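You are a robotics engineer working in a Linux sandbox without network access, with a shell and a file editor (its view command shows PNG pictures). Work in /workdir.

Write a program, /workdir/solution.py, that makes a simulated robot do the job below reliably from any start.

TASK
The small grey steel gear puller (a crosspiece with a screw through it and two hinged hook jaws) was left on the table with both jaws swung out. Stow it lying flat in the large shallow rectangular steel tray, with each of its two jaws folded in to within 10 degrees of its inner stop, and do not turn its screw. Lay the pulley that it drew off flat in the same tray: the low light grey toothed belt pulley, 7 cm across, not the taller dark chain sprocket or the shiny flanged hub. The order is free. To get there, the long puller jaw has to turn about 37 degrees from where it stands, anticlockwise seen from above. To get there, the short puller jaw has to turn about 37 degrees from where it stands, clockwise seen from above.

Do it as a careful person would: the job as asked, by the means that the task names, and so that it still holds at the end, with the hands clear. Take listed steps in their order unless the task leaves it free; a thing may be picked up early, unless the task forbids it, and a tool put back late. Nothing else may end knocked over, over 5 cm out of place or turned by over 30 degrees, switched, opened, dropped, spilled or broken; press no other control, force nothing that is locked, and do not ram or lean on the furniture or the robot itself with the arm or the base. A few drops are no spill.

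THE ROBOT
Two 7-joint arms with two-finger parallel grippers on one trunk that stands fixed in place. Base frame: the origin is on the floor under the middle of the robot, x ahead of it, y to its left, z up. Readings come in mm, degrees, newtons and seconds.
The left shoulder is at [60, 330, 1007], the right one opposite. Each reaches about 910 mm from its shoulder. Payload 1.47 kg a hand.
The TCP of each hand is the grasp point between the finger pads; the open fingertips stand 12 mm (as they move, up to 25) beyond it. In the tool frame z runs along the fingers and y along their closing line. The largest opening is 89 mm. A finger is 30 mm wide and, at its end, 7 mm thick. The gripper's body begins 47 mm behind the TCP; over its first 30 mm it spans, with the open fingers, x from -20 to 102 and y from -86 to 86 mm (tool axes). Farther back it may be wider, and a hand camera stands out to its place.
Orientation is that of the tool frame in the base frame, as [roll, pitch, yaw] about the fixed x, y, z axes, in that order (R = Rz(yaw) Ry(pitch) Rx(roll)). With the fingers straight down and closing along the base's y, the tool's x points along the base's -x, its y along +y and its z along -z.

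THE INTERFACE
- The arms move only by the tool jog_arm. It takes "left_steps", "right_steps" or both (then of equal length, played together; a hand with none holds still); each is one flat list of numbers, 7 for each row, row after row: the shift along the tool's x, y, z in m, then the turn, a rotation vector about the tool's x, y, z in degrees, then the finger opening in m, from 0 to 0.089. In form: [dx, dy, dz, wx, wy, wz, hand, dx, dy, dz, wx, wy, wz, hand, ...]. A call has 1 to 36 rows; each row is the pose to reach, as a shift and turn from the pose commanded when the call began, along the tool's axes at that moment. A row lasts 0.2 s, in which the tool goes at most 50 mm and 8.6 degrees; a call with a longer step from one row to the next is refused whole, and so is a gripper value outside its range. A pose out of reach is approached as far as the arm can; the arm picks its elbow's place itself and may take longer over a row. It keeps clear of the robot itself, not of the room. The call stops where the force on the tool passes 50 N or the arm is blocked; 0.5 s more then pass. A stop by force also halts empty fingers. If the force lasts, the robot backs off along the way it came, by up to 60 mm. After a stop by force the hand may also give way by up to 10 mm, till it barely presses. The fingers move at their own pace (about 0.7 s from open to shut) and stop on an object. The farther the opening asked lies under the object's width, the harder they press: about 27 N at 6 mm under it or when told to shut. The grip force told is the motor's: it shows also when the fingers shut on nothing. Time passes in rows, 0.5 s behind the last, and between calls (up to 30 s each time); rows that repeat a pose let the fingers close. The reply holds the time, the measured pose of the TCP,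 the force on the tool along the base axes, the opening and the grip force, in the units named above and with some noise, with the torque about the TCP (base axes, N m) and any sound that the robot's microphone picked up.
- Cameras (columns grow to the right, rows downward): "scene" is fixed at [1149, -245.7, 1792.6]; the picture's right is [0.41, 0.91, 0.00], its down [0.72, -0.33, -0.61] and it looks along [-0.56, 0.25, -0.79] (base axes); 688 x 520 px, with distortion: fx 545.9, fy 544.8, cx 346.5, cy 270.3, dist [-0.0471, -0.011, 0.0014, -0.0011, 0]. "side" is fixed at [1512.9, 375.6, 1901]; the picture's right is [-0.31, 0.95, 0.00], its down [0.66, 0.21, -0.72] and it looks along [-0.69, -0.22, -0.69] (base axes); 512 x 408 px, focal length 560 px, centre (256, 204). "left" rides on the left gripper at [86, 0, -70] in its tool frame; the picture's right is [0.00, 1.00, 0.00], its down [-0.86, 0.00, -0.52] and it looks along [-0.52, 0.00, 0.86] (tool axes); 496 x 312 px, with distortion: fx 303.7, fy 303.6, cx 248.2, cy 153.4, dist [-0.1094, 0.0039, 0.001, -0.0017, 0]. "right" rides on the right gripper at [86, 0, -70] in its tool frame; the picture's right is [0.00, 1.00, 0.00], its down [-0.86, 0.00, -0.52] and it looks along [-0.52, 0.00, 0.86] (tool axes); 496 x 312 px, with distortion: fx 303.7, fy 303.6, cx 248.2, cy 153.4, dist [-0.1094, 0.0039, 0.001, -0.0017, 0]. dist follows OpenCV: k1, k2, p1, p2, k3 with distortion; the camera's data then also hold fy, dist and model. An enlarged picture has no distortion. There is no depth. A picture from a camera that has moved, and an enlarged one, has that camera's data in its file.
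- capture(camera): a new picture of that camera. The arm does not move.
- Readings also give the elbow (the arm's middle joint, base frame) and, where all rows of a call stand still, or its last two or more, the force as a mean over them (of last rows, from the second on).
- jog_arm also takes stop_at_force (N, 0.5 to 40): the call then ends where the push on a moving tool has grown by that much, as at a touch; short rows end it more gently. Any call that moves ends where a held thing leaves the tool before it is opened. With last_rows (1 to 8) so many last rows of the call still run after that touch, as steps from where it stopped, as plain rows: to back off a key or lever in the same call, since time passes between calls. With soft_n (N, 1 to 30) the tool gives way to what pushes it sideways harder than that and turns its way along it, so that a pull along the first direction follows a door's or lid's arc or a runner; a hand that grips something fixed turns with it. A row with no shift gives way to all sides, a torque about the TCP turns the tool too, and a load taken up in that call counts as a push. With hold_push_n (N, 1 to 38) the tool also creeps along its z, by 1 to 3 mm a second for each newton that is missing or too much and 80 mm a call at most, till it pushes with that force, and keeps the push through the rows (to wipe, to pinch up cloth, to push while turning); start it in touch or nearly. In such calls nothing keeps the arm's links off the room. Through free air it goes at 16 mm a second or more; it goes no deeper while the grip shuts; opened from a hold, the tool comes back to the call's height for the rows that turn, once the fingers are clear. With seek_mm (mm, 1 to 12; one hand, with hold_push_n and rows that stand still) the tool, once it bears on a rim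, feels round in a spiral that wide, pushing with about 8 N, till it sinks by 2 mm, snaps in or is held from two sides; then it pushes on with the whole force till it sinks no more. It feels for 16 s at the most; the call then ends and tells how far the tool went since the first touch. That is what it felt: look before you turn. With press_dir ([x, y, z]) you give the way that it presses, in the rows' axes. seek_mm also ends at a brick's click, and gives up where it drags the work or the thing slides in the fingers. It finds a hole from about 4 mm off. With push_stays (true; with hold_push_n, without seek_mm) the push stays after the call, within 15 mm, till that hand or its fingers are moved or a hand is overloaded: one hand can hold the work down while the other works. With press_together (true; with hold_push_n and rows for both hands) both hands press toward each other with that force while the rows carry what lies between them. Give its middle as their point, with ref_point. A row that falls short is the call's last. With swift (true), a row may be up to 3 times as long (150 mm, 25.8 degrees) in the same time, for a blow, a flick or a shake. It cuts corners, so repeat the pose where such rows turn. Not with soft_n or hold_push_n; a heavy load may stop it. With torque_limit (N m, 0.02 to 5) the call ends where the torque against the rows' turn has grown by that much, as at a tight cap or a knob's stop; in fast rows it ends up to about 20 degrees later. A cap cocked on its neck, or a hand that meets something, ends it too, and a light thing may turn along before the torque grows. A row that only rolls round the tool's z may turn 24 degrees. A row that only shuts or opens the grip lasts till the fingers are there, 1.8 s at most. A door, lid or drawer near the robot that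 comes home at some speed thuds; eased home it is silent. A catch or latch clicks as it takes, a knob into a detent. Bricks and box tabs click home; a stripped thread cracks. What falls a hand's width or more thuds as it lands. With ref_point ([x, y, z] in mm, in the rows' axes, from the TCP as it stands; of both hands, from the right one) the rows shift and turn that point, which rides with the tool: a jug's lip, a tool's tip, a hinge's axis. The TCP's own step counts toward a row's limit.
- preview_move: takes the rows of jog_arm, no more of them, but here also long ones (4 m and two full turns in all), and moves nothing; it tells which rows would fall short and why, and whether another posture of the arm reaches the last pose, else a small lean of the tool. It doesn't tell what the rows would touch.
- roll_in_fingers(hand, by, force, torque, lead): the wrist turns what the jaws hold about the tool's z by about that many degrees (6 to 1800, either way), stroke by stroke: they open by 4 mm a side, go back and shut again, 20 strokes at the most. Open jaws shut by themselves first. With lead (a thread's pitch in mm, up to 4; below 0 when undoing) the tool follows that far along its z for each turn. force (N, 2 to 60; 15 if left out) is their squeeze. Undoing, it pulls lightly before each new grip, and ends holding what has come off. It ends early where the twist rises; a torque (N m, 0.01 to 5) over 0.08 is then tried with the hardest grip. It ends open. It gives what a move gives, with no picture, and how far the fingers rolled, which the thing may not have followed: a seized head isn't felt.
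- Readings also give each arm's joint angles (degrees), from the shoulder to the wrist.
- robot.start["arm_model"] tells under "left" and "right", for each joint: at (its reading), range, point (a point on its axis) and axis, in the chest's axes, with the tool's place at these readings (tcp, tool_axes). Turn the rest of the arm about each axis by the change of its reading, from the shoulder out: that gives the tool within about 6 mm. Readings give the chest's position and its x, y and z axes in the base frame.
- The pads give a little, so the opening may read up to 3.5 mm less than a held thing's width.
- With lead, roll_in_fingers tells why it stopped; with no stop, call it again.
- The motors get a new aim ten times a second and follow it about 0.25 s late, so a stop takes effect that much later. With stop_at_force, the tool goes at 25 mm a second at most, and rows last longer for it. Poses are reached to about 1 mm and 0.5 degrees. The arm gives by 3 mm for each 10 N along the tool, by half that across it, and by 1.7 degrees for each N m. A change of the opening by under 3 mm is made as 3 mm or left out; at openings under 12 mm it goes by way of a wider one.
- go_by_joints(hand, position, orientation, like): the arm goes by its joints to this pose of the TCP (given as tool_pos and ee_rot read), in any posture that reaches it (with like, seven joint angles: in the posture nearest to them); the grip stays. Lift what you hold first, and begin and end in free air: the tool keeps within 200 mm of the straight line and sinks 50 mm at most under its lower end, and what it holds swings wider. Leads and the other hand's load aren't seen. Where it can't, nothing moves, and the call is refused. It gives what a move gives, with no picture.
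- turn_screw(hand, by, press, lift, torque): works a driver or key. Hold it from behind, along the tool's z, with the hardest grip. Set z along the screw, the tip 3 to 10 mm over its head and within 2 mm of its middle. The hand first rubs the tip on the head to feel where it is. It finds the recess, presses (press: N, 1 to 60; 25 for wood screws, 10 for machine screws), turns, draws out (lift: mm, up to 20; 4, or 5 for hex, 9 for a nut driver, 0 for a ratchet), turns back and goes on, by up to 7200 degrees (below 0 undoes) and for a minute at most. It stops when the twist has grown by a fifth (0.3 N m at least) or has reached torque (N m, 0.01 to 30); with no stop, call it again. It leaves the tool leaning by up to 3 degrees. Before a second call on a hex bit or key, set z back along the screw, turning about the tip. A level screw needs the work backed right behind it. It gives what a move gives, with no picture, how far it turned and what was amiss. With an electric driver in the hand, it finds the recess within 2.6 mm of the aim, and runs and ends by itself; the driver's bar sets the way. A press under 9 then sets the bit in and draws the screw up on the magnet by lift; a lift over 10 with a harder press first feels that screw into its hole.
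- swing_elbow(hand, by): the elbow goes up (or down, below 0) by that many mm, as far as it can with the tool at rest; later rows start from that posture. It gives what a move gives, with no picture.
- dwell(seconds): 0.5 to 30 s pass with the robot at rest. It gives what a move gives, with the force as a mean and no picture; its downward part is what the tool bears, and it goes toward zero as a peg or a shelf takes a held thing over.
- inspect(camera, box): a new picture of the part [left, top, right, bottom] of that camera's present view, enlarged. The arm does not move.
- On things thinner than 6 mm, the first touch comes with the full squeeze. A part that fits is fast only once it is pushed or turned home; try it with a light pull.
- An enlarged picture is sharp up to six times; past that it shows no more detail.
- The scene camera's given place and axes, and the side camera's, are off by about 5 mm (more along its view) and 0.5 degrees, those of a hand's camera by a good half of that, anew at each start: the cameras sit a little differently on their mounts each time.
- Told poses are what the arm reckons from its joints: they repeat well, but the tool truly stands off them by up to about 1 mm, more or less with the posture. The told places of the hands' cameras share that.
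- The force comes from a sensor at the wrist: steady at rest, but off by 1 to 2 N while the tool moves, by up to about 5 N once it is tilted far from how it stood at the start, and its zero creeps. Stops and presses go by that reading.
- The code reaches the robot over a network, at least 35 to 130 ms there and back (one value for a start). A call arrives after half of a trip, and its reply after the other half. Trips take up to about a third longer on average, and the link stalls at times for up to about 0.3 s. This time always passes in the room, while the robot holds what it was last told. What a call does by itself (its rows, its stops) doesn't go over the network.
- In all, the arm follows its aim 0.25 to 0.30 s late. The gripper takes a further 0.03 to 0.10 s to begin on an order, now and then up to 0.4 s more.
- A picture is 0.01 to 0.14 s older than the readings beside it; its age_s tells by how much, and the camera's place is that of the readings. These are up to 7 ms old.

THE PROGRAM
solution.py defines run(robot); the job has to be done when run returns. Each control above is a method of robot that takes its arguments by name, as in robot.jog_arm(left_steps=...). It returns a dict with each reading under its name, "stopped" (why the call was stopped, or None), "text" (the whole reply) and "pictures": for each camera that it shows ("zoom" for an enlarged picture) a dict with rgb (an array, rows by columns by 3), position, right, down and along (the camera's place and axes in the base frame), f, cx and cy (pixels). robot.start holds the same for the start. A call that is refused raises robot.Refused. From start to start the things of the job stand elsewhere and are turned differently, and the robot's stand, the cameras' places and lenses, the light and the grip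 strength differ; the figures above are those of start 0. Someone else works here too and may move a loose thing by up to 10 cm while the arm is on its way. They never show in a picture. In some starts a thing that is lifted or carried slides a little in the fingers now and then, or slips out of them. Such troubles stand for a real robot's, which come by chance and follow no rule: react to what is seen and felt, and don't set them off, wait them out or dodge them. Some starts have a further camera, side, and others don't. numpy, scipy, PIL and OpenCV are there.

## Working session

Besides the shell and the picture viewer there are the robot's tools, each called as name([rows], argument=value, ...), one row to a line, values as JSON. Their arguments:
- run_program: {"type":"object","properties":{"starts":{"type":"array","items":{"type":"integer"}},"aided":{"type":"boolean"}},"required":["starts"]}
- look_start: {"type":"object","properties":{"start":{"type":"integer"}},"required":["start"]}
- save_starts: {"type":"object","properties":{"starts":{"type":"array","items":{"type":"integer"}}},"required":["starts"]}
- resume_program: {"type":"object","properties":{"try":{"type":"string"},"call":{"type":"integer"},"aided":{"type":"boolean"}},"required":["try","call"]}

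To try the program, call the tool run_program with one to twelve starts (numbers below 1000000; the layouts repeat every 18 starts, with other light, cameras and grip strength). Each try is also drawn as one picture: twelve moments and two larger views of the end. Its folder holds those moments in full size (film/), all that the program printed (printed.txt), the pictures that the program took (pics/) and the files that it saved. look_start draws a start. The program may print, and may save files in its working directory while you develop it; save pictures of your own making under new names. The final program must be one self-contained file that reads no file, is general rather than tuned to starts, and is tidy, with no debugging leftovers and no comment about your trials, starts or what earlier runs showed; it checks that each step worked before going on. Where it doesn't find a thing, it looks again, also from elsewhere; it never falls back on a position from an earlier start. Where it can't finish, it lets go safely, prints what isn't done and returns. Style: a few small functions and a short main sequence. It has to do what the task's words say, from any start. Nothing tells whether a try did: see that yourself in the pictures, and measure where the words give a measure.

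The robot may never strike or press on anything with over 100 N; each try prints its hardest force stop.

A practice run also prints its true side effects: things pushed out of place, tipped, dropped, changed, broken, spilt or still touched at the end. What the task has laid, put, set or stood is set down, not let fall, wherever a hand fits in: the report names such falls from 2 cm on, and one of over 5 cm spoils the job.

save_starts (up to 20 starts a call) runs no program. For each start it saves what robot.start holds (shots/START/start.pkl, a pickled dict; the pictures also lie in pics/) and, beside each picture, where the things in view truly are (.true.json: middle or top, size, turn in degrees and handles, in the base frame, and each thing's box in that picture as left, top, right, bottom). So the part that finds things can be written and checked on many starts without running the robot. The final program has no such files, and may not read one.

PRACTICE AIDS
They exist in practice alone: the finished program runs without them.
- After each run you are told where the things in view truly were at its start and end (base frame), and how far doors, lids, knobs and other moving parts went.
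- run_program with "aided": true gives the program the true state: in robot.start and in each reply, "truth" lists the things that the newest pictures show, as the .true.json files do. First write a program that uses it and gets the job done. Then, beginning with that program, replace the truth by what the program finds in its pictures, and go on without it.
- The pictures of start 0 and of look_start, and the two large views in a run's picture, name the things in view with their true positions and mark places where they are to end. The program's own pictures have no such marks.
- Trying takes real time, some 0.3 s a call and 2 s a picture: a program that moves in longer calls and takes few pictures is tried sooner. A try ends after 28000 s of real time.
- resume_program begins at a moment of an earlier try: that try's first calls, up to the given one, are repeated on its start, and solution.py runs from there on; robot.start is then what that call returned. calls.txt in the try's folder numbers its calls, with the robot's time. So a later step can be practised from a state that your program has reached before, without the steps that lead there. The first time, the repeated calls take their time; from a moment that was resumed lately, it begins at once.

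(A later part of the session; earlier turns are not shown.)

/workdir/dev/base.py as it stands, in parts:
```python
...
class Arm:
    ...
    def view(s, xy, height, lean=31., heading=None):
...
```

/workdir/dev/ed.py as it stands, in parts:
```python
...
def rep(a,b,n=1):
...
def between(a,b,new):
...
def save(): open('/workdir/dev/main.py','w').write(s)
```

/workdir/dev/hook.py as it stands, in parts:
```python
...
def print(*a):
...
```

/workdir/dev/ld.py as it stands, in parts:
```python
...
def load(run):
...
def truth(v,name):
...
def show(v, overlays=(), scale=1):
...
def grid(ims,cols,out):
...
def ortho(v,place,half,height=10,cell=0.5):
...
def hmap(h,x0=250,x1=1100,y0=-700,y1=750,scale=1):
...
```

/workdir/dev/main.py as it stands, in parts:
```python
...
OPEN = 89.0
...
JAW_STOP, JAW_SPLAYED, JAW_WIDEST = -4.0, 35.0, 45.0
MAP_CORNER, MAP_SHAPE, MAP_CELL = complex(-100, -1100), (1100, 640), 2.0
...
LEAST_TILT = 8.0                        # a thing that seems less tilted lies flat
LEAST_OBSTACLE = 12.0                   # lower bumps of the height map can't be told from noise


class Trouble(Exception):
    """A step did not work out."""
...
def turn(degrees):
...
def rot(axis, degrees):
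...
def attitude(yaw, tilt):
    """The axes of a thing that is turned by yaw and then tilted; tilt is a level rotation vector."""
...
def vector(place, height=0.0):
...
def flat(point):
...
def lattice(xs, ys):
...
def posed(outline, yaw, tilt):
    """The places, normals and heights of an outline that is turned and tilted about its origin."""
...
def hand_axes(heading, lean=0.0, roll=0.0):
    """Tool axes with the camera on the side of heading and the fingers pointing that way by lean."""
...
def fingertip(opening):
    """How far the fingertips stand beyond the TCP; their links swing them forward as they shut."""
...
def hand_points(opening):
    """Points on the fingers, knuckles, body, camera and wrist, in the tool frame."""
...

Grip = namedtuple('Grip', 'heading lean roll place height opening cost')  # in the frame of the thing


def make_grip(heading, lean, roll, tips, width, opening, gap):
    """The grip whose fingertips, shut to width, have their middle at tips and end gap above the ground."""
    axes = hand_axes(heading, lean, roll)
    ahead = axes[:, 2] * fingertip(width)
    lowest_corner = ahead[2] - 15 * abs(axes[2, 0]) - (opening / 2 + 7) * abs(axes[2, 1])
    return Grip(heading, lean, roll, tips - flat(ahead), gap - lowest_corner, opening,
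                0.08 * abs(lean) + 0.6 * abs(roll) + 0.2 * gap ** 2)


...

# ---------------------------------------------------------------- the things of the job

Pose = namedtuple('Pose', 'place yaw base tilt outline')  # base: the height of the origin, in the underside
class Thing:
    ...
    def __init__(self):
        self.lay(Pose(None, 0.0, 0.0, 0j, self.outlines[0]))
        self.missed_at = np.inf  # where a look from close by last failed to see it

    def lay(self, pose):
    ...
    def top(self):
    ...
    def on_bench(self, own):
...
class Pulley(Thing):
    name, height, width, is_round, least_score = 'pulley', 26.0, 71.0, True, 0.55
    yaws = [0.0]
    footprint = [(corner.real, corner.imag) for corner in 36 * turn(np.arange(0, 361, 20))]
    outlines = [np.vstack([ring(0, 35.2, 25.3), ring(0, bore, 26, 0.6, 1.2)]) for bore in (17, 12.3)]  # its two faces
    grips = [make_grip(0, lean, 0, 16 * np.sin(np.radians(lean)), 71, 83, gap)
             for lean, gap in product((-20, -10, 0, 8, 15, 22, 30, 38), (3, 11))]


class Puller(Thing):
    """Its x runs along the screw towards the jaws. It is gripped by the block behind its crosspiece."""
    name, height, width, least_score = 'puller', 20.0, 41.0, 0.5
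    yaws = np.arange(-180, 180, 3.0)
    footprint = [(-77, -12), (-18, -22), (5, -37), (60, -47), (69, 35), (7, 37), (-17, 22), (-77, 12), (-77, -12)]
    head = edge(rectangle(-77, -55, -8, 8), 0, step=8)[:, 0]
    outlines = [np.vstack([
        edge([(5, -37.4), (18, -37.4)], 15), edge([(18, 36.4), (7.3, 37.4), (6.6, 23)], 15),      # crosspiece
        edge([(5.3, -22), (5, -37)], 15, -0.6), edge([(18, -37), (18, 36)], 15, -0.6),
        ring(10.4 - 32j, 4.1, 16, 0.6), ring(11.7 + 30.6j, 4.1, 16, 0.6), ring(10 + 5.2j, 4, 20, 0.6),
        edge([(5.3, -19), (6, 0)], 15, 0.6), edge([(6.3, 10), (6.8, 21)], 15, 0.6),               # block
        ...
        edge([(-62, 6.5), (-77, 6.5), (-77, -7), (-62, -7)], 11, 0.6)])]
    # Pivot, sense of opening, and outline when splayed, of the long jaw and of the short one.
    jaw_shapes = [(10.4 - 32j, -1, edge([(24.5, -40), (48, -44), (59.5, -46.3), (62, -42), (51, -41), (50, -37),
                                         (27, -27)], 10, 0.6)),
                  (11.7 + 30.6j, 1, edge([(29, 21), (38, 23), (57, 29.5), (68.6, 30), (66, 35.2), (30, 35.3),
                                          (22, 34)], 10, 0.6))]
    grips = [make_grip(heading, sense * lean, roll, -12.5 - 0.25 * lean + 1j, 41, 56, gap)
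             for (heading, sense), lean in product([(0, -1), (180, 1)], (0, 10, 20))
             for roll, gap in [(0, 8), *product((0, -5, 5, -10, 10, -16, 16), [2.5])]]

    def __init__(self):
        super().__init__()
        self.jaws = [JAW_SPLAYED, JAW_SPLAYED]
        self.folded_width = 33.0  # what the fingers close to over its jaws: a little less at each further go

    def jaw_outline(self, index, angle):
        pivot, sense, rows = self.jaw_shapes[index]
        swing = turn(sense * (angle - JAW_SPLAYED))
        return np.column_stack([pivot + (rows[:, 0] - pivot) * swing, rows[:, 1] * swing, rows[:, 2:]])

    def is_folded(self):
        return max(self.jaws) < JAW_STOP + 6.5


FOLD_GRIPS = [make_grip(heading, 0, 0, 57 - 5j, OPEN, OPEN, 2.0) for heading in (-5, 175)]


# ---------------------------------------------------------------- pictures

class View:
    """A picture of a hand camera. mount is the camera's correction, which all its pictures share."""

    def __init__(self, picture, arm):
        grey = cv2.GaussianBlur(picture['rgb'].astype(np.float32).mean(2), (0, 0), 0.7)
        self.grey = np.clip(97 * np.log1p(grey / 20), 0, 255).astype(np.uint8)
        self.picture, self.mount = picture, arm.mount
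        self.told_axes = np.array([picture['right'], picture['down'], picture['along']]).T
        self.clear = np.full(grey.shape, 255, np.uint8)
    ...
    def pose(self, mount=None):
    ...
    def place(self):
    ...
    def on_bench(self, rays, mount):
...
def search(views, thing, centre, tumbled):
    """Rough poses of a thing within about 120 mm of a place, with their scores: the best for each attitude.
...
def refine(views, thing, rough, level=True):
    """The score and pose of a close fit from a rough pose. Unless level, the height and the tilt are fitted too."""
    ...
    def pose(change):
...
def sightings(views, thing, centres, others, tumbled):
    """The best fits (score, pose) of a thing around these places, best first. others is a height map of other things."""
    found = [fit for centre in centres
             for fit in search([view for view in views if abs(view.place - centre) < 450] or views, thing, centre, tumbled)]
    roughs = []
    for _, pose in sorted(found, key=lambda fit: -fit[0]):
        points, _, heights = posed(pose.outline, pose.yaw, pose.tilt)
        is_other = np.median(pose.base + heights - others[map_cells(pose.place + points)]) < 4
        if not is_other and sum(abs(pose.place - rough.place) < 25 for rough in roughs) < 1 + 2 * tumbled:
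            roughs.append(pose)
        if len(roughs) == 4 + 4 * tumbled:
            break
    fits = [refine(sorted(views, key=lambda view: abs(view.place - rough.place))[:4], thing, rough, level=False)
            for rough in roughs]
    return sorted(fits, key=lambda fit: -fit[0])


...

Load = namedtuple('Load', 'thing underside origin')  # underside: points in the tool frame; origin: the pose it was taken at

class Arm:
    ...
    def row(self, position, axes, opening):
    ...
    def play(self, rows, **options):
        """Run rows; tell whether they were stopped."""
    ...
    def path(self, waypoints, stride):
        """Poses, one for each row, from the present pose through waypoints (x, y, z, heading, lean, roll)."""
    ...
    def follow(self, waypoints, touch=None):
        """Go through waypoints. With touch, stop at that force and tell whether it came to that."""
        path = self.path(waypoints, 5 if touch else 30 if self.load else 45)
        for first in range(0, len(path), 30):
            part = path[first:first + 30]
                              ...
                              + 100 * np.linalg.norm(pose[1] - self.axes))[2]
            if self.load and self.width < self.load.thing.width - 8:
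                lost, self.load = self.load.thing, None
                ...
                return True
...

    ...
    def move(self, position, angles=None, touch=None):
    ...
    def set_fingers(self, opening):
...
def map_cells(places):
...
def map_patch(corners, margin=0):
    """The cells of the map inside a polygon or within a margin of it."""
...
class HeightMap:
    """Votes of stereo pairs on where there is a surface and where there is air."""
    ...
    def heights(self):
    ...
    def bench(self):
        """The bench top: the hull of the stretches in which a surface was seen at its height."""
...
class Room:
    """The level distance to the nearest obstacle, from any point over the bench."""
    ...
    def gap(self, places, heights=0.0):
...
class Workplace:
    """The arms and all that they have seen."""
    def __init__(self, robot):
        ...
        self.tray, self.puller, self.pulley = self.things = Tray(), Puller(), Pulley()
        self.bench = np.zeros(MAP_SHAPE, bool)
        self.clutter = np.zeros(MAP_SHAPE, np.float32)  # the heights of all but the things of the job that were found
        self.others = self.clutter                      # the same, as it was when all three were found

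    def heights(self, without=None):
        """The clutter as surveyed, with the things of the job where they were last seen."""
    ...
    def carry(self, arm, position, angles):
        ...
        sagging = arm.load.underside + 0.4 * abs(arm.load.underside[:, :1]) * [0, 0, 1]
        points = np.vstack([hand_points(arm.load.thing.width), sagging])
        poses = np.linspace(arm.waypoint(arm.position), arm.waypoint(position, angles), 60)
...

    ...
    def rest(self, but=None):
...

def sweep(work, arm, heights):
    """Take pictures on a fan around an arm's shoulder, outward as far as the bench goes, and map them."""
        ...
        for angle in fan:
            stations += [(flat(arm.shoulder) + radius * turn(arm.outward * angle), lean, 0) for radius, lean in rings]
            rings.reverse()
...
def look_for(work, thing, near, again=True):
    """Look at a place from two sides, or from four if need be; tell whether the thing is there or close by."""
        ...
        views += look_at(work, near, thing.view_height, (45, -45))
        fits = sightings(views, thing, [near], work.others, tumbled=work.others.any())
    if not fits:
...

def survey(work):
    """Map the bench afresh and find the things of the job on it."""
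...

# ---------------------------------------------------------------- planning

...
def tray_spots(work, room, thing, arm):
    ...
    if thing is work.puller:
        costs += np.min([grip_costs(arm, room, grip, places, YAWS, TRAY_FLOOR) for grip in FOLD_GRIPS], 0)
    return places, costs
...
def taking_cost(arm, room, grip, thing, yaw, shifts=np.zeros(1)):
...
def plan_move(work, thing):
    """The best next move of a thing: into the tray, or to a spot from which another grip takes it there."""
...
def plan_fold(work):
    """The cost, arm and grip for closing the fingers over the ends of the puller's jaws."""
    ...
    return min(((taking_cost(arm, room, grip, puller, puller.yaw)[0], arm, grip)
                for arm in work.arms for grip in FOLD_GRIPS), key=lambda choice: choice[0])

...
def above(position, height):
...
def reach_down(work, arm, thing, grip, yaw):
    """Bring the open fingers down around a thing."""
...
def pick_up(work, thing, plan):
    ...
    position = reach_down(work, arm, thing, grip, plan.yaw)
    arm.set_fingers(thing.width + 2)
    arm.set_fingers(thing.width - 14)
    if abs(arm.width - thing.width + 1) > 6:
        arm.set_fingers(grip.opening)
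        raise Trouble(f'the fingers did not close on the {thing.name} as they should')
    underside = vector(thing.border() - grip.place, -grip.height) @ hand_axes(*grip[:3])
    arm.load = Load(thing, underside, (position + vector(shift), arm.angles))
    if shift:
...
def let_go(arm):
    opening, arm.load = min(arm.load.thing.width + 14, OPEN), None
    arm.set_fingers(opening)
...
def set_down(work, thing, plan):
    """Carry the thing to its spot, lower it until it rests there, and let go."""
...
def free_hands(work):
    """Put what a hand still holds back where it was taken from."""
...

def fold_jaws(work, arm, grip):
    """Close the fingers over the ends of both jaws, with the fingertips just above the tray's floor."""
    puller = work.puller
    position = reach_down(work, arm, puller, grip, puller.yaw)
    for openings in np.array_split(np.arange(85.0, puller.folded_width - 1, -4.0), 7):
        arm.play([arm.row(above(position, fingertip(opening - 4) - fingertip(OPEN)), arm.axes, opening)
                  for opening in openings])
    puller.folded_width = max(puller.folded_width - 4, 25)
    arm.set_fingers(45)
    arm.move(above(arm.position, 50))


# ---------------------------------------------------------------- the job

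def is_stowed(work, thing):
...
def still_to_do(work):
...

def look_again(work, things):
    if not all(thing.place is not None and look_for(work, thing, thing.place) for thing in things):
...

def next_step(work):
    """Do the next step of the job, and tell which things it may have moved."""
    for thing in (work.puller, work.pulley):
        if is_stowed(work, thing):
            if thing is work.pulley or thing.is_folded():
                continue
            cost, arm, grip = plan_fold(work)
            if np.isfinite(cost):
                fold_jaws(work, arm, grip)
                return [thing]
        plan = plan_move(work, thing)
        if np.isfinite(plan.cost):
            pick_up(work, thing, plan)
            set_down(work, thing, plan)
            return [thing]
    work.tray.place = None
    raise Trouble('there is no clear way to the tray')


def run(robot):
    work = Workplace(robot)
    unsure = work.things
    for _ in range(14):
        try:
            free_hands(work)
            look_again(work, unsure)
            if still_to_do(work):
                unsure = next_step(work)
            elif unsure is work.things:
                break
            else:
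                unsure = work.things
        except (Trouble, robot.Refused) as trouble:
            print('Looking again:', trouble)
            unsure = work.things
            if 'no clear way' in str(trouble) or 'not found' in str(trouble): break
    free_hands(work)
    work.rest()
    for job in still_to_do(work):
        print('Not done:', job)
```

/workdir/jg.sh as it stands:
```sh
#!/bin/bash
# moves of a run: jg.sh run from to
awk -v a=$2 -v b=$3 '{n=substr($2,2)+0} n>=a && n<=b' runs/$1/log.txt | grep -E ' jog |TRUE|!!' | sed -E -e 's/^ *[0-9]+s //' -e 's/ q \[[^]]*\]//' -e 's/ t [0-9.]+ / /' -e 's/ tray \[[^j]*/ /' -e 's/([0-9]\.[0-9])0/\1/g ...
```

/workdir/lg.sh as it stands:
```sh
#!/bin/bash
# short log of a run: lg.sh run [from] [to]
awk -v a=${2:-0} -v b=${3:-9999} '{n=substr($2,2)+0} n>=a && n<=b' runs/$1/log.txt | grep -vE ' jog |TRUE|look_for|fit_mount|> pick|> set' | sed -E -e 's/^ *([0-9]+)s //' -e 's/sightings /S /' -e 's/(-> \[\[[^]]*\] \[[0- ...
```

```bash
cd /workdir/dev; cat > /tmp/a.py <<'E'
import sys; sys.path.insert(0,'/workdir/dev')
from ld import *
ims=[]
for run,k,p in (('012_start13',38,590-97j),('012_start15',48,584+7j),('012_start5',62,616-10j)):
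    d=load(run); v=d['views'][k]
    ims.append(ortho(v,p,110))
    ims.append(hmap(d['clutter'],p.real-110,p.real+110,p.imag-110,p.imag+110,4))
grid(ims[::2]+ims[1::2],3,'a.png')
E
python3 /tmp/a.py
```

```text
(no output)
```

View /workdir/v/a.png

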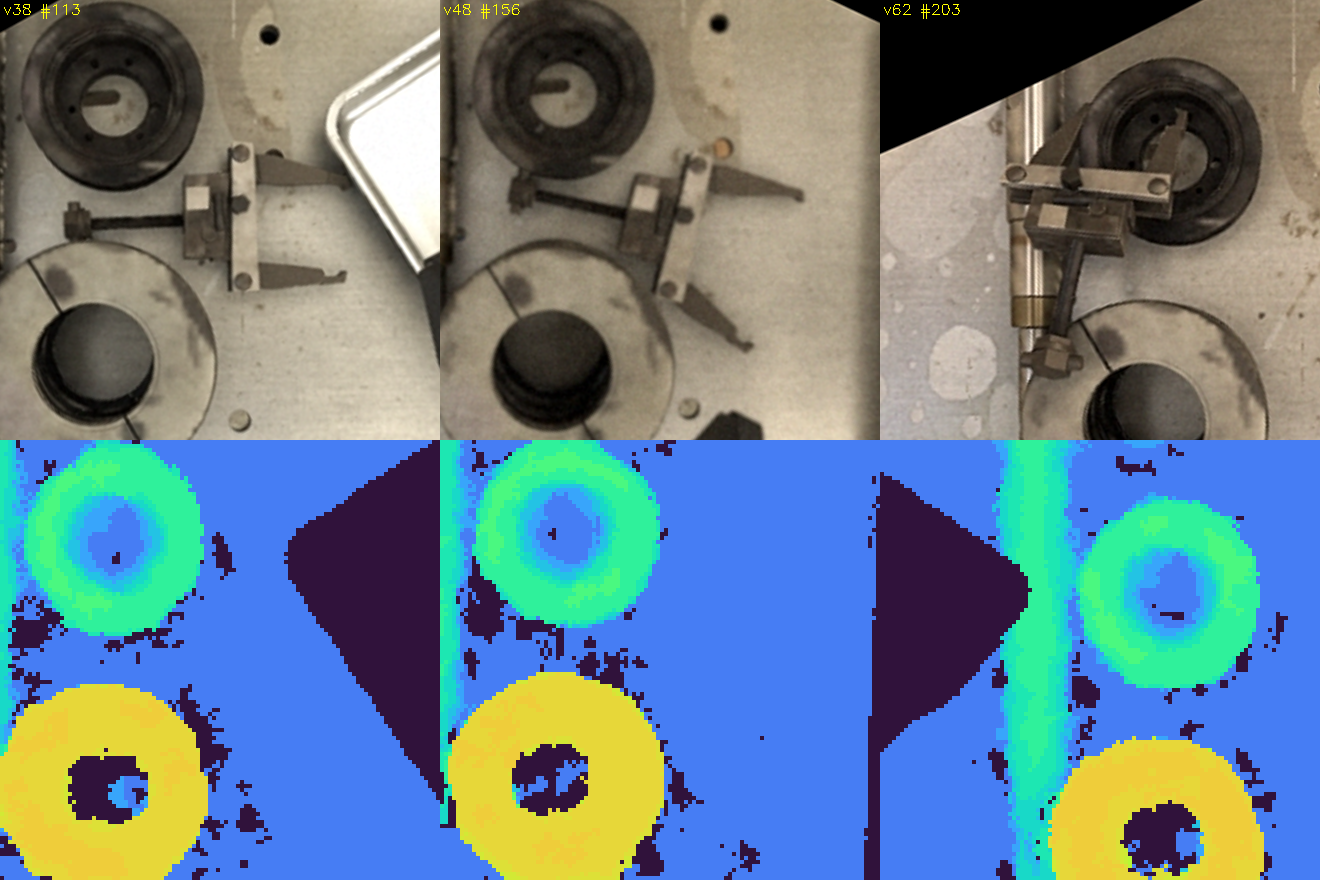

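```bash
cd /workdir; for r in 008_start12 008_start17 011_start14; do echo $r; n=$(grep -m1 'slipped' runs/$r/log.txt | awk '{print substr($2,2)}'); grep -c slipped runs/$r/log.txt; ./jg.sh $r $((n-4)) $n | cut -c1-170; done
```

```text
008_start12
1
#157 jog r 11 7 [563 51 884] [-179 -22 68] w 82 0.1 F [0.0 0.0 0.3]
#158 jog r 4 [563 51 885] [-179 -22 68] w 72 0.0 F [0.2 0.0 0.3]
#159 jog r 4 [563 50 885] [-179 -22 68] w 70 21 F [-0.6 -0.7 0.9]
#160 jog r 2 [564 51 897] [-179 -22 67] w 70 21 F [0.0 0.2 -3.8]
#160 TRUE puller [750, -367, 875] y-81 t0 pulley [564, 52, 885] y89 t0 jaws/screw [-4.0, -4.0, 1440]
#161 jog r 5 [563 50 983] [180 -22 68] w 32 3.0 F [-0.1 0.0 -0.1] ODD ['stopped in row 5 (right hand): the held thing left the tool
#161 TRUE puller [750, -367, 875] y-81 t0 pulley [560, 53, 877] y87 t6 jaws/screw [-4.0, -4.0, 1440]
#161 !! Looking again: the pulley slipped out of the fingers
008_start17
1
#191 jog l 4 [747 443 882] [179 -7.9 32] w 72 0.1 F [0.2 0.4 -0.2]
#192 jog l 4 [747 443 882] [180 -7.9 32] w 69 27 F [0.9 -0.1 -0.2]
#193 jog l 2 [747 443 894] [180 -7.9 32] w 69 27 F [0.3 0.2 -4.3]
#193 TRUE puller [533, -352, 875] y11 t0 pulley [750, 446, 884] y-155 t0 jaws/screw [-4.0, -4.0, 1440]
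#194 jog l 8 [747 444 1047] [179 -10 32] w 69 27 F [-0.1 0.2 -4.0]
#194 TRUE puller [533, -352, 875] y11 t0 pulley [750, 447, 1038] y-155 t3 jaws/screw [-4.0, -4.0, 1440]
#195 jog l 18 [537 102 1046] [-179 -8.1 -70] w 23 3.5 F [0.2 -0.3 0.0] ODD ['heard: thud', 'stopped in row 18 (left hand): the held thing left the tool
#195 TRUE puller [533, -352, 875] y11 t0 pulley [544, 90, 874] y104 t1 jaws/screw [-4.0, -4.0, 1440]
#195 !! Looking again: the pulley slipped out of the fingers
011_start14
1
#115 jog r 4 [540 149 885] [179 -0.3 -0.2] w 42 0.1 F [0.3 0.1 -0.1]
#116 jog r 4 [540 149 886] [179 -0.3 -0.2] w 41 27 F [0.5 0.8 0.0]
#116 TRUE puller [528, 151, 871] y-179 t0 pulley [713, 278, 873] y0 t0 jaws/screw [35, 35, 1440]
#117 jog r 2 [539 149 898] [-179 0.1 -0.2] w 41 27 F [0.3 0.4 -2.6]
#117 TRUE puller [527, 150, 883] y-179 t0 pulley [713, 278, 873] y0 t0 jaws/screw [35, 35, 1440]
#118 jog r 4 [539 149 965] [179 0.2 0.3] w 41 27 F [0.2 0.2 -2.7]
#118 TRUE puller [527, 151, 951] y-179 t1 pulley [713, 278, 873] y0 t0 jaws/screw [35, 35, 1440]
#119 jog r 20 [578 100 1005] [-179 -1.0 0.2] w 26 0.0 F [0.5 0.4 -0.1] ODD ['heard: thud', 'stopped in row 4 (right hand): the held thing left the tool
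#119 TRUE puller [537, 138, 871] y-173 t0 pulley [713, 278, 873] y0 t0 jaws/screw [35, 36, 1439]
#119 !! Looking again: the puller slipped out of the fingers
```

```bash
cd /workdir/dev; cat > /tmp/b.py <<'E'
import sys; sys.path.insert(0,'/workdir/dev')
from ld import *
rng=np.random.default_rng(0)
sets={'block':Puller.grips,
 'cross':[make_grip(h,s*l,r,x+0j,74,86,2.5) for (h,s),l,r,x in product([(0,-1),(180,1)],(0,),(0,-10,10,-20,20),(12,))],
 'cross20':[make_grip(h,s*l,r,x+0j,74,88,2.5) for (h,s),l,r,x in product([(0,-1),(180,1)],(-20,0,20),(0,-5,5),(4,20))],
 'block49':[make_grip(h,s*l,r,x+1j,41,48,2.5) for (h,s),l,r,x in product([(0,-1),(180,1)],(0,20,35),(0,-10,10,-16,16),(-11,-22))],
}
def feas(arms,room,t):
    return {k:min(taking_cost(a,room,g,t,t.yaw)[0] for a in arms for g in gs) for k,gs in sets.items()}
class R: pass
for run,p,y in (('012_start13',590-96j,-87),('012_start15',583+7j,-102)):
    d=load(run); r=R(); r.start=d['start']; w=Workplace(r); w.clutter=d['clutter'].astype(np.float32)
    tp,ty,_,_=truth(d['views'][0],'tray'); w.tray.lay(Pose(tp,ty,0,0j,w.tray.outline))
    room=Room(w.heights()); t=w.puller; t.lay(Pose(p,y,0.,0j,t.outline)); print(run,feas(w.arms,room,t))
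    own=np.concatenate([t.outline[:,0],t.jaw_outline(0,35)[:,0],t.jaw_outline(1,35)[:,0]])
    res=[]
    while len(res)<80:
        q=complex(rng.uniform(520,720),rng.uniform(p.imag-80,p.imag+260)); yy=rng.uniform(-180,180)
        if room.gap(q+own*turn(yy)).min()<2: continue
        t.lay(Pose(q,yy,0.,0j,t.outline)); res.append([np.isfinite(c) for c in feas(w.arms,room,t).values()])
    res=np.array(res); print(res.mean(0),(res|res[:,:1]).mean(0),res.any(1).mean())
E
python3 /tmp/b.py
```

```text
012_start13 {'block': inf, 'cross': 37.65953610027306, 'cross20': 9.167167076533454, 'block49': inf}
[0.94 0.9  0.86 0.96] [0.94 0.99 0.99 0.96] 1.0
012_start15 {'block': inf, 'cross': inf, 'cross20': inf, 'block49': inf}
[0.94 0.85 0.84 0.95] [0.94 0.95 0.97 0.95] 0.975
```

```bash
cd /workdir/dev; ./../lg.sh 2>/dev/null; cd /workdir; awk '{n=substr($2,2)+0} n>=180 && n<=205' runs/012_start5/log.txt | grep -E 'sightings|look_for|!!' | cut -c1-330; cd dev; cat > /tmp/c.py <<'E'
import sys; sys.path.insert(0,'/workdir/dev')
from ld import *
d=load('012_start5'); vs=d['views'][60:64]; t=Puller()
print({k:v for k,v in vs[0].truth['two-jaw gear puller'].items() if k!='box'})
print([np.round(v.place) for v in d['views'][56:64]])
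best=[]
for tilt in [27*turn(a) for a in range(0,360,30)]:
  for b in (25,35):
    best.append(refine(vs,t,Pose(616-10j,-3,b,tilt,t.outline),level=False))
best.sort(key=lambda f:-f[0])
for s,p in best[:3]: print(s,p[:4])
s,p=best[0]; pts,n,h=posed(p.outline,p.yaw,p.tilt)
o=np.column_stack([pts,n,h])
grid([show(v,[(o,p.place,0,p.base,(0,255,0))],1.4) for v in vs],2,'a.png')
E
python3 /tmp/c.py
```

```text
 471s #183 !! the puller slipped out of the fingers
 483s #190 sightings v57 2 puller  -> [[0.39 <(682.0,35.7) y-90.9 b4.9 t(1,1) n315>] [0.33 <(454.6,14.7) y-165.8 b13.5 t(-12,11) n315>] [0.24 <(502.6,30.0) y-180.6 b-0.5 t(-6,-5) n315>] [0.22 <(612.8,32.3) y78.3 b3.5 t(2,10) n315>]]
 508s #194 sightings v59 4 puller T -> [[0.43 <(545.4,-88.4) y134.0 b108.0 t(61,11) n315>] [0.35 <(556.0,-78.3) y64.2 b124.3 t(63,-1) n315>] [0.29 <(599.9,35.9) y91.7 b58.9 t(38,5) n315>] [0.29 <(540.3,34.9) y42.7 b50.5 t(59,3) n315>] [0.29 <(601.6,35.9) y90.2 b56.4 t(38,11) n315>] [0.28 <(525.5,-90.3) y-109.3 b80.2 t(50,25) n31
 533s #201 sightings v61 2 puller  -> [[0.31 <(434.9,-53.9) y-45.5 b19.8 t(-9,-8) n315>] [0.27 <(441.9,-161.4) y-83.3 b2.4 t(2,-2) n315>] [0.23 <(604.3,-51.2) y155.7 b4.2 t(-3,4) n315>] [0.21 <(608.4,-153.8) y103.1 b-0.3 t(7,-2) n315>]]
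 558s #205 sightings v63 4 puller T -> [[0.36 <(465.2,-153.4) y-91.4 b91.2 t(62,15) n315>] [0.35 <(468.1,-151.0) y-97.8 b90.8 t(55,12) n315>] [0.30 <(524.1,-149.4) y-98.3 b60.9 t(49,23) n315>] [0.30 <(527.1,-148.7) y-101.5 b59.0 t(53,28) n315>] [0.29 <(516.0,-150.9) y-63.1 b57.0 t(55,-12) n315>] [0.29 <(493.9,-171.7) y-83.6 b41.
 558s #205 look_for  puller (545.4,-88.4) -> False
 558s #205 look_for  puller (577.5,35.2) -> False
{'name': 'two-jaw gear puller', 'centre': [616.0, -10.0, 904.0], 'size': [36.0, 74.0, 22.0], 'yaw': -3.0, 'tilt': 27, 'foot_top_z': [886.0, 923.0]}
[(535+8j), (582+84j), (597+21j), (519+68j), (546-141j), (508-60j), (568-81j), (486-121j)]
0.677238951440564 ((612.7339167593556-10.155723280681444j), -3.350076325160244, 31.893199194599624, (2.258279837069196+18.795693377806927j))
0.6718843441357746 ((612.289219373929-10.665562995328255j), -3.830471647577792, 32.382094918435584, (1.034437973025888+20.115017228264584j))
0.6718681885412465 ((612.0718129593397-10.715456428525258j), -3.7133343216053785, 33.34268390585602, (1.507342947985089+19.874093096248092j))
```

View /workdir/v/a.png

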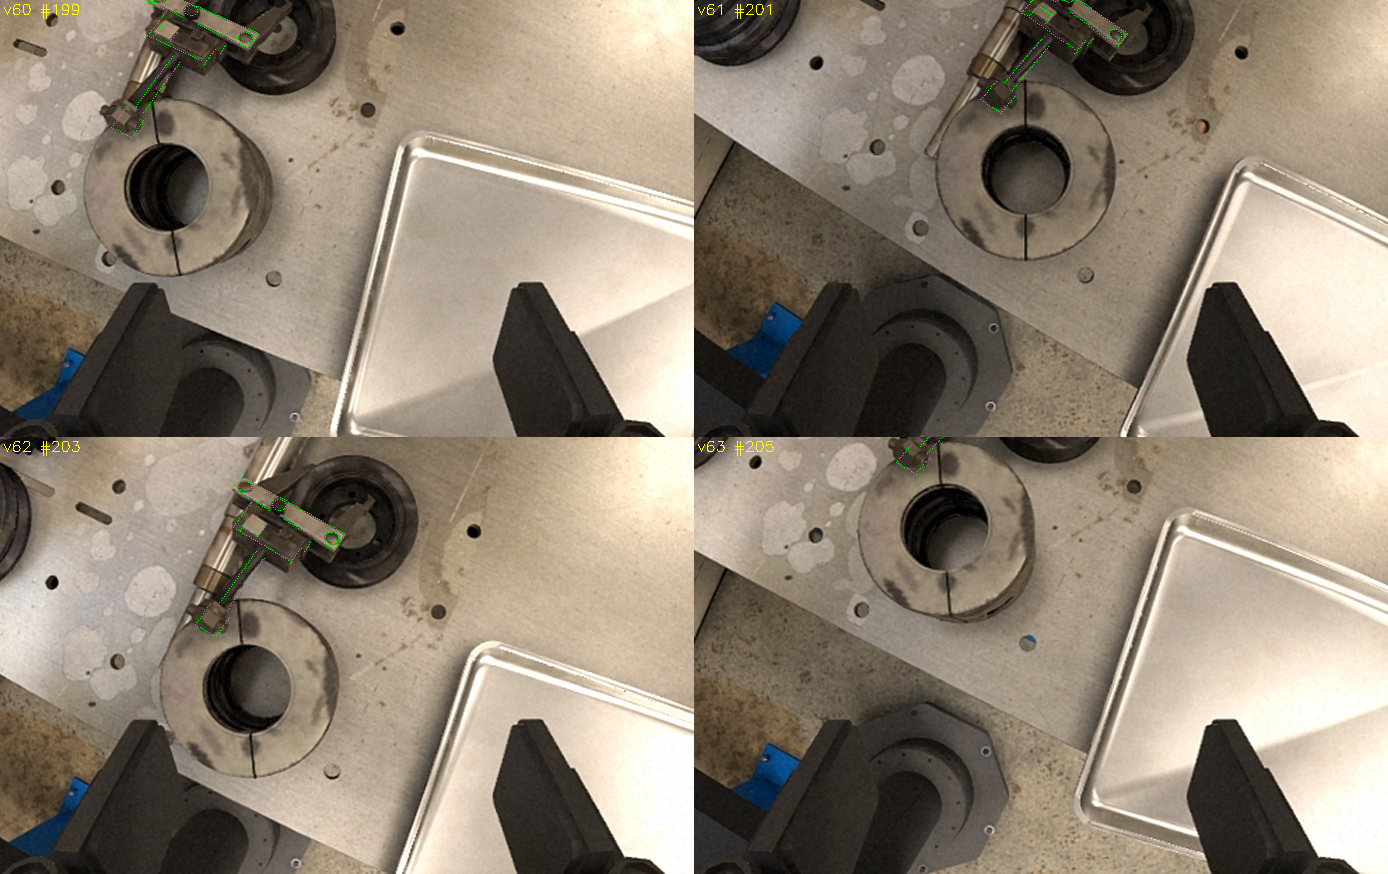

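```bash
cd /workdir/dev; cat > /tmp/c.py <<'E'
import sys,time; sys.path.insert(0,'/workdir/dev')
from ld import *
d=load('012_start5'); vs=d['views'][56:60]; t=Puller()
t0=time.time(); f=sorted(search(vs,t,577.5+35.2j,True),key=lambda x:-x[0]); print(time.time()-t0,len(f))
oth=d['others'].astype(np.float32)
def P(p): return f'({p.place.real:.0f},{p.place.imag:.0f}) y{p.yaw:.0f} b{p.base:.0f} t({p.tilt.real:.0f},{p.tilt.imag:.0f})'
def g(pose):
    points, _, heights = posed(pose.outline, pose.yaw, pose.tilt)
    return np.median(pose.base + heights - oth[map_cells(pose.place + points)])
for s,p in f[:6]: print(round(s,1),P(p),g(p))
n=0
for k,(s,p) in enumerate(f):
    if abs(p.place-(613-10j))<15 and abs(p.yaw+3)<12:
        print(k,round(s,1),P(p),g(p)); r=refine(vs,t,p,level=False); print('   ',r[0],P(r[1])); n+=1
        if n>3: break
r=refine(vs,t,Pose(612-10j,-3,32,2+20j,t.outline),level=False); print(r[0],P(r[1]))
grid([show(v) for v in vs],2,'a.png')
E
python3 /tmp/c.py
```

```text
29.977633237838745 3360
33.8 (546,-89) y138 b105 t(48,14) 103.61449268939478
32.4 (602,35) y90 b57 t(38,0) 47.492161422726525
32.3 (602,35) y90 b57 t(35,14) 48.22264678525451
32.1 (558,-79) y66 b123 t(50,0) 113.64369957643918
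32.0 (584,13) y78 b40 t(11,24) 39.0383157451943
31.8 (538,-85) y-108 b89 t(48,14) 79.66231852283681
10 30.6 (616,-9) y0 b36 t(4,12) 31.950582172223847
    0.751365386389687 (612,-10) y-3 b32 t(3,20)
16 29.9 (612,-13) y-6 b51 t(-25,7) 45.55760425171346
    0.7532917844244417 (612,-10) y-3 b32 t(3,21)
27 28.8 (612,-11) y-6 b50 t(-11,8) 45.59143601577446
    0.7526989720721828 (612,-10) y-3 b32 t(3,21)
147 26.4 (620,-7) y0 b67 t(-23,-30) 57.94025788644619
    0.24747502097964874 (617,-8) y1 b59 t(-24,-21)
0.7510490255363702 (612,-10) y-3 b32 t(3,21)
```

```bash
cd /workdir; ./jg.sh 012_start13 384 409 | cut -c1-190 | tail -22; ./lg.sh 012_start13 398 409; cd dev; cat > /tmp/c.py <<'E'
import sys,time; sys.path.insert(0,'/workdir/dev')
from ld import *
d=load('012_start13'); V=d['views']
for v in V[112:127]: print(v.idx,v.call,v.truth['polished stepped shaft']['centre'],v.truth['polished stepped shaft']['yaw'])
grid([show(V[k]) for k in (118,120,121,122,123,124)],3,'a.png')
E
python3 /tmp/c.py
```

```text
#387 !! the pulley slipped out of the fingers
#388 jog r 8 [595 42 1160] [176 -13 50] w 57 0.1 F [0.2 0.3 -0.1]
#389 jog r 14 [339 -330 1160] [179 0.0 0.1] w 88 0.0 F [0.5 0.3 -0.5]
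#390 jog l 10 [524 31 1160] [-179 -30 -32] w 88 0.1 F [0.0 0.0 -0.1]
#391 jog l 4 [525 31 1054] [-179 -30 -32] w 88 0.0 F [0.2 -0.2 0.2]
#393 jog l 4 [564 106 1055] [179 -31 -23] w 88 0.1 F [-0.2 -0.4 0.0]
#395 jog l 3 [583 48 1056] [179 -31 -28] w 88 0.0 F [0.1 -0.3 0.0]
#397 jog l 4 [505 88 1056] [-179 -30 -28] w 88 0.0 F [0.0 -0.2 0.2]
#399 jog l 4 [504 89 1160] [179 -31 -28] w 88 0.1 F [-0.2 -0.3 -0.1]
#400 jog l 9 [340 330 1159] [-179 0.1 -0.2] w 88 0.0 F [0.4 0.0 -0.4]
#401 jog r 15 [618 33 1160] [160 -21 18] w 88 0.0 F [0.3 0.4 -0.4]
#402 jog r 9 [616 34 980] [155 -3.8 20] w 88 0.2 F [0.3 0.1 -0.6]
#404 jog r 15 7 [617 33 921] [155 -0.1 19] w 82 0.1 F [0.4 0.1 -0.5]
#405 jog r 9 7 [619 25 896] [155 -0.5 20] w 85 2.3 F [-3.4 2.2 3.7]
#405 TRUE puller [590, -97, 871] y-88 t0 pulley [622, 18, 887] y170 t25 jaws/screw [20, 16, 1441]
#407 jog r 4 [622 22 899] [155 -0.8 20] w 75 0.3 F [0.5 -0.2 1.9] ODD ['stopped in row 3 (right hand): the held thing left the tool
#407 TRUE puller [590, -97, 871] y-88 t0 pulley [622, 21, 886] y170 t24 jaws/screw [20, 16, 1441]
#408 jog r 4 [623 22 900] [155 -0.9 20] w 55 0.7 F [1.1 -0.9 4.3]
#408 TRUE puller [590, -97, 871] y-88 t0 pulley [621, 27, 885] y169 t22 jaws/screw [20, 16, 1441]
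#409 jog r 4 [623 21 901] [155 -0.6 20] w 84 0.2 F [1.6 -1.3 2.3]
#409 TRUE puller [590, -97, 871] y-88 t0 pulley [616, 40, 873] y164 t0 jaws/screw [20, 16, 1441]
#409 RESULT !! the fingers did not close on the pulley as they should
#398 S v121 4 pulley T -> 0.80 <(624,13) y0.0 b14 t(-24,-9)> 0.80
#398 RESULT 0 pulley <(624,13) y0.0 b14 t(-24,-9)> puller 590, -97, 871 y-88 t0 pulley 622, 19, 887 y170 t25 tray 574, -320, 870 y-57 t0 jaws/screw 20
#398 plan_move pulley -> 22 right g(0 l0 r0 h21) 20 (627,-285) 0.00 True
#403 refine1 v122 pulley 0.77 (0.6,0.0) 0.00
#406 refine1 v123 pulley 0.62 (1.1,0.2) 0.00
#409 RESULT !! the fingers did not close on the pulley as they should
112 361 [673.0, 71.0, 874.0] 0.0
113 367 [673.0, 71.0, 874.0] 0.0
114 373 [673.0, 71.0, 874.0] 0.0
115 375 [673.0, 71.0, 874.0] 0.0
116 378 [673.0, 71.0, 874.0] 0.0
117 381 [673.0, 71.0, 874.0] 0.0
118 392 [673.0, 71.0, 874.0] 0.0
119 394 [673.0, 71.0, 874.0] 0.0
120 396 [673.0, 71.0, 874.0] 0.0
121 398 [673.0, 71.0, 874.0] 0.0
122 403 [673.0, 71.0, 874.0] 0.0
123 406 [673.0, 66.0, 873.0] 0.0
124 414 [674.0, 122.0, 874.0] 0.0
125 416 [674.0, 122.0, 874.0] 0.0
```

View /workdir/v/a.png

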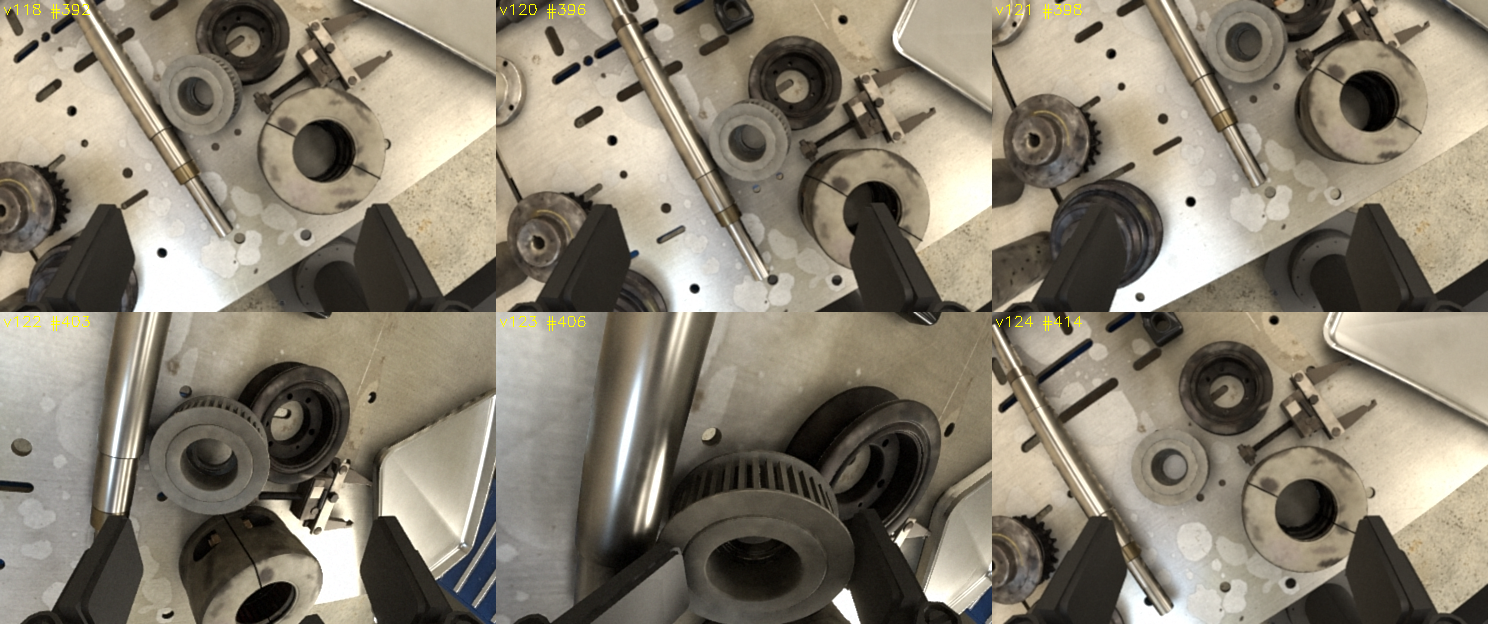

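```bash
cd /workdir/dev; cat ed.py; grep -h measure_jaws ../runs/01[01]*/log.txt | sed 's/.*-> //' | tr '\n' ' '
```

```text
s=open('/workdir/dev/main.py').read()
def rep(a,b,n=1):
    global s
    assert s.count(a)==n,(a,s.count(a))
    s=s.replace(a,b)
def between(a,b,new):
    global s
    i=s.index(a); j=s.index(b,i) if b else len(s)
    s=s[:i]+new+s[j:]
def save(): open('/workdir/dev/main.py','w').write(s)
[34.50 35.00] [37.00 36.00] [-3.00 -5.00] [-2.50 -5.00] [32.50 34.50] [31.50 36.00] [31.00 36.00] [31.00 36.00] [31.50 36.00] [31.50 36.00] [31.00 36.00] [31.00 36.00] [31.50 36.00] [31.50 36.00] [31.00 36.00] [31.00 36.00] [31.00 36.00] [31.00 36.00] [35.00 34.00] [35.00 35.00] [-4.00 -3.00] [-4.50 -2.50] [34.50 36.00] [23.00 36.00] [24.00 36.50] [-4.00 -4.00] [-4.50 -4.50] [35.00 37.50] [35.00 34.50] [35.00 37.50] [37.50 36.50] [-2.50 -5.00] [-3.00 -5.00] [32.00 35.00] [27.00 36.50] [-4.50 -3.00] [-5.00 -2.00] [34.50 36.00] [24.00 36.50] [23.50 36.50] [-5.00 -2.50] [-4.50 -3.00] [34.00 35.50] [33.50 37.50] [-4.50 -2.00] [-4.50 -2.50] 
```

```bash
cd /workdir/dev; cat > /tmp/e.py <<'E'
import sys; sys.path.insert(0,'/workdir/dev')
from ed import *
rep("'heading lean roll place height opening cost')","'heading lean roll place height width opening cost')")
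between("def make_grip","# ---------------------------------------------------------------- the things", '''def make_grip(heading, lean, roll, tips, width, opening, gap, cost=0.0):
    """The grip whose fingertips, shut to width, have their middle at tips and end gap above the ground."""
    axes = hand_axes(heading, lean, roll)
    ahead = axes[:, 2] * fingertip(width)
    lowest_corner = ahead[2] - 15 * abs(axes[2, 0]) - (opening / 2 + 7) * abs(axes[2, 1])
    return Grip(heading, lean, roll, tips - flat(ahead), gap - lowest_corner, width, opening,
                cost + 0.08 * abs(lean) + 0.6 * abs(roll) + 0.2 * gap ** 2)


def tilted(grip, tilt):
    """The grip, in level axes, that holds a tilted thing just as the given one holds it when it lies flat."""
    axes = attitude(0, tilt)
    point = axes @ vector(grip.place, grip.height)
    heading, roll, lean = Rotation.from_matrix(rot('x', 180) @ axes @ hand_axes(*grip[:3])).as_euler('ZXY', True)
    cost = grip.cost + 0.2 * abs(roll - grip.roll) if max(abs(roll), abs(lean)) < 48 else np.inf
    return Grip(-heading, lean, roll, flat(point), point[2], grip.width, grip.opening, cost)


''')
rep("name, height, width, is_round, least_score = 'pulley', 26.0, 71.0, True, 0.55","name, height, is_round, least_score = 'pulley', 26.0, True, 0.55")
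rep('''It is gripped by the block behind its crosspiece."""
    name, height, width, least_score = 'puller', 20.0, 41.0, 0.5''','''It is gripped by its block, or else by its crosspiece."""
    name, height, least_score = 'puller', 20.0, 0.6''')
between("             for roll, gap in [(0, 8)","    def jaw_outline",'''             for roll, gap in [(0, 8), *product((0, -5, 5, -10, 10, -16, 16), [2.5])]]
    grips += [make_grip(heading, lean, roll, 15, 74, 87, 2.5, cost=60) for heading in (0, 180)
              for lean, roll in ((0, 0), (-20, 0), (20, 0), (0, -6), (0, 6))]

    def __init__(self):
        super().__init__()
        self.jaws = [JAW_SPLAYED, JAW_SPLAYED]
        self.goes = 0  # at folding the jaws

''')
between("        return max(self.jaws) < JAW_STOP + 6.5","# ---------------------------------------------------------------- pictures",'''        return max(self.jaws) < JAW_STOP + 6.5

    def fold_grips(self):
        """Grips over the ends of both jaws or, if those stand too wide for the fingers, over their roots."""
        points = np.concatenate([self.jaw_outline(*jaw)[:, 0] for jaw in enumerate(self.jaws)] + [self.outline[:, 0]])
        for along, slant, width in ((57, -5, max(33 - 4 * self.goes, 25)), (18, 0, 73)):
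            own = points / turn(slant)
            across = own.imag[own.real < along + 15]
            if np.ptp(across) < (80 if self.goes else 85):
                break
        middle = np.median([across.min() + 40, 0, across.max() - 40]) if np.ptp(across) < 80 else across.min() + np.ptp(across) / 2
        return [make_grip(slant + heading, 0, 0, complex(along, middle) * turn(slant), OPEN, OPEN, 2)._replace(width=width)
                for heading in (0, 180)]


''')
rep("        if not is_other and sum(abs(pose.place - rough.place) < 25 for rough in roughs) < 1 + 2 * tumbled:","        if not is_other and sum(abs(pose.place - rough.place) < 25 for rough in roughs) < (3 if tumbled else 1):")
rep("len(roughs) == 4 + 4 * tumbled","len(roughs) == (30 if tumbled else 4)")
rep("Load = namedtuple('Load', 'thing underside origin')  # underside: points in the tool frame; origin: the pose it was taken at",
    "Load = namedtuple('Load', 'thing width underside origin')  # underside: in the tool frame; origin: where it was taken")
rep("self.load.thing.width - 8","self.load.width - 8")
rep("hand_points(arm.load.thing.width)","hand_points(arm.load.width)")
rep("min(arm.load.thing.width + 14, OPEN)","min(arm.load.width + 14, OPEN)")
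rep('''    arm.set_fingers(thing.width + 2)
    arm.set_fingers(thing.width - 14)
    if abs(arm.width - thing.width + 1) > 6:''','''    arm.set_fingers(grip.width + 2)
    arm.set_fingers(grip.width - 14)
    if abs(arm.width - grip.width + 1) > 6:''')
rep("Load(thing, underside,","Load(thing, grip.width, underside,")
rep("for grip in FOLD_GRIPS], 0)","for grip in thing.fold_grips()], 0)")
rep("for grip in FOLD_GRIPS), key","for grip in puller.fold_grips()), key")
between("def fold_jaws","# ---------------------------------------------------------------- the job",'''def fold_jaws(work, arm, grip):
    """Close the fingers bit by bit over both jaws, with the fingertips kept just above the tray's floor."""
    puller = work.puller
    puller.goes += 1
    position = reach_down(work, arm, puller, grip, puller.yaw)
    openings = np.arange(OPEN - 4, grip.width - 1, -4)
    for first in range(0, len(openings), 2):
        arm.play([arm.row(above(position, fingertip(opening - 4) - fingertip(OPEN)), arm.axes, opening)
                  for opening in openings[first:first + 2]])
    arm.set_fingers(max(grip.width + 12, 45))
    arm.move(above(arm.position, 50))


''')
between("def survey","# ---------------------------------------------------------------- planning",'''def find(work, thing, views):
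    """Look for a thing where it was last seen, and then wherever these views show something like it."""
    if thing.place is not None and look_for(work, thing, thing.place):
        return True
    thing.place = None
    centres = [centre for centre in lattice(range(120, 1100, 240), range(-960, 961, 240)).ravel()
               if min(abs(view.place - centre) for view in views) < 250]
    return any(score > 0.75 * thing.least_score and look_for(work, thing, pose.place)
               for tumbled in sorted({False, thing.was_lifted})
               for score, pose in sightings(views, thing, centres, work.others, tumbled)[:5])


def survey(work):
    """Map the bench afresh, from other viewpoints each time, and find the things of the job on it."""
    heights = HeightMap()
    views = [view for arm in work.arms for view in sweep(work, arm, heights, (0, 4, -4)[work.surveys % 3])]
    work.clutter, work.bench = heights.heights(), heights.bench()
    work.surveys += 1
    for thing in work.things:
        if find(work, thing, views):
            border = thing.on_bench(thing.border())
            own = map_patch(border, 12) & (work.clutter <= thing.top() + 10)
            if thing is work.tray:
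                own |= map_patch(border, 4)
            work.clutter[own] = np.minimum(work.clutter, work.others)[own]
    if all(thing.place is not None for thing in work.things):
        work.others = work.clutter


''')
rep("def sweep(work, arm, heights):","def sweep(work, arm, heights, skew):")
rep('''            stations += [(flat(arm.shoulder) + radius * turn(arm.outward * angle), lean, 0) for radius, lean in rings]''',
'''            spoke = turn(arm.outward * (angle + skew))
            stations += [(flat(arm.shoulder) + radius * spoke, lean, 0) for radius, lean in rings]''')
rep("tumbled=work.others.any())","tumbled=thing.was_lifted)")
rep("        self.missed_at = np.inf","        self.was_lifted = False\n        self.missed_at = np.inf")
rep("    underside = vector(thing.border() - grip.place","    thing.was_lifted = True\n    underside = vector(thing.border() - grip.place")
rep("        self.bench = np.zeros(MAP_SHAPE, bool)\n","        self.surveys = 0\n        self.bench = np.zeros(MAP_SHAPE, bool)\n")
between("def look_again",None,'''def next_step(work):
    """Do the next step of the job, and tell which thing it has moved."""
    for thing in (work.puller, work.pulley):
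        if thing.place is None or work.tray.place is None:
            continue
        if is_stowed(work, thing):
            if thing is work.pulley or thing.is_folded():
                continue
            cost, arm, grip = plan_fold(work)
            if np.isfinite(cost):
                fold_jaws(work, arm, grip)
                return thing
        plan = plan_move(work, thing)
        if np.isfinite(plan.cost):
            pick_up(work, thing, plan)
            set_down(work, thing, plan)
            return thing
    missing = [thing.name for thing in work.things if thing.place is None]
    raise Trouble(f'the {missing[0]} was not found' if missing else 'there is no clear way to the tray')


def look_again(work, *things):
    for thing in things:
        if not look_for(work, thing, thing.place):
            raise Trouble(f'the {thing.name} is not where it should be')


def attempt(work):
    """Take stock of the bench, then work step by step, looking at the outcome of each and at last of all."""
    free_hands(work)
    survey(work)
    for _ in range(MOST_STEPS):
        if not still_to_do(work):
            return
        look_again(work, next_step(work))
        if not still_to_do(work):
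            look_again(work, *work.things)
    raise Trouble('the steps do not lead to the end')


def run(robot):
    work = Workplace(robot)
    for _ in range(MOST_ATTEMPTS):
        try:
            attempt(work)
            break
        except (Trouble, robot.Refused) as trouble:
            print('Setback:', trouble)
    try:
        free_hands(work)
        work.rest()
    except (Trouble, robot.Refused) as trouble:
        print('Not done: the hands are not clear, as', trouble)
    for job in still_to_do(work):
        print('Not done:', job)
''')
rep("LEAST_OBSTACLE = 12.0                   # lower bumps of the height map can't be told from noise\n","LEAST_OBSTACLE = 12.0                   # lower bumps of the height map can't be told from noise\nMOST_ATTEMPTS, MOST_STEPS = 8, 10\n")
save()
E
python3 /tmp/e.py; python3 mock.py 011_start14 010_start13; awk 'length>120{print FILENAME": "FNR": "length}' main.py
```

```text
011_start14
  puller 16s cost 28.8 left (180, 0, 0) h26 yaw -85 (526+150j) -180.0 False (-0-9j)
  puller 15s cost 16.2 right (180, 0, 0) h26 yaw -180 (578-267j) 170.0 True 0j
  pulley 6s cost 56.7 left (0, -10, 0) h24 yaw -148 (526+150j) -50.0 False 
  pulley 6s cost 31.2 right (0, 0, 0) h21 yaw 68 (676-337j) -70.0 True 
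010_start13
  puller 14s cost 17.5 right (180, 10, 0) h29 yaw -84 (549-336j) -140.0 True (6.4-6.4j)
  pulley 6s cost 29.0 right (0, 22, 0) h25 yaw 32 (666-296j) 10.0 True 
main.py: 185: 121
main.py: 249: 131
main.py: 250: 123
main.py: 396: 122
main.py: 445: 121
main.py: 447: 124
main.py: 1033: 121
```

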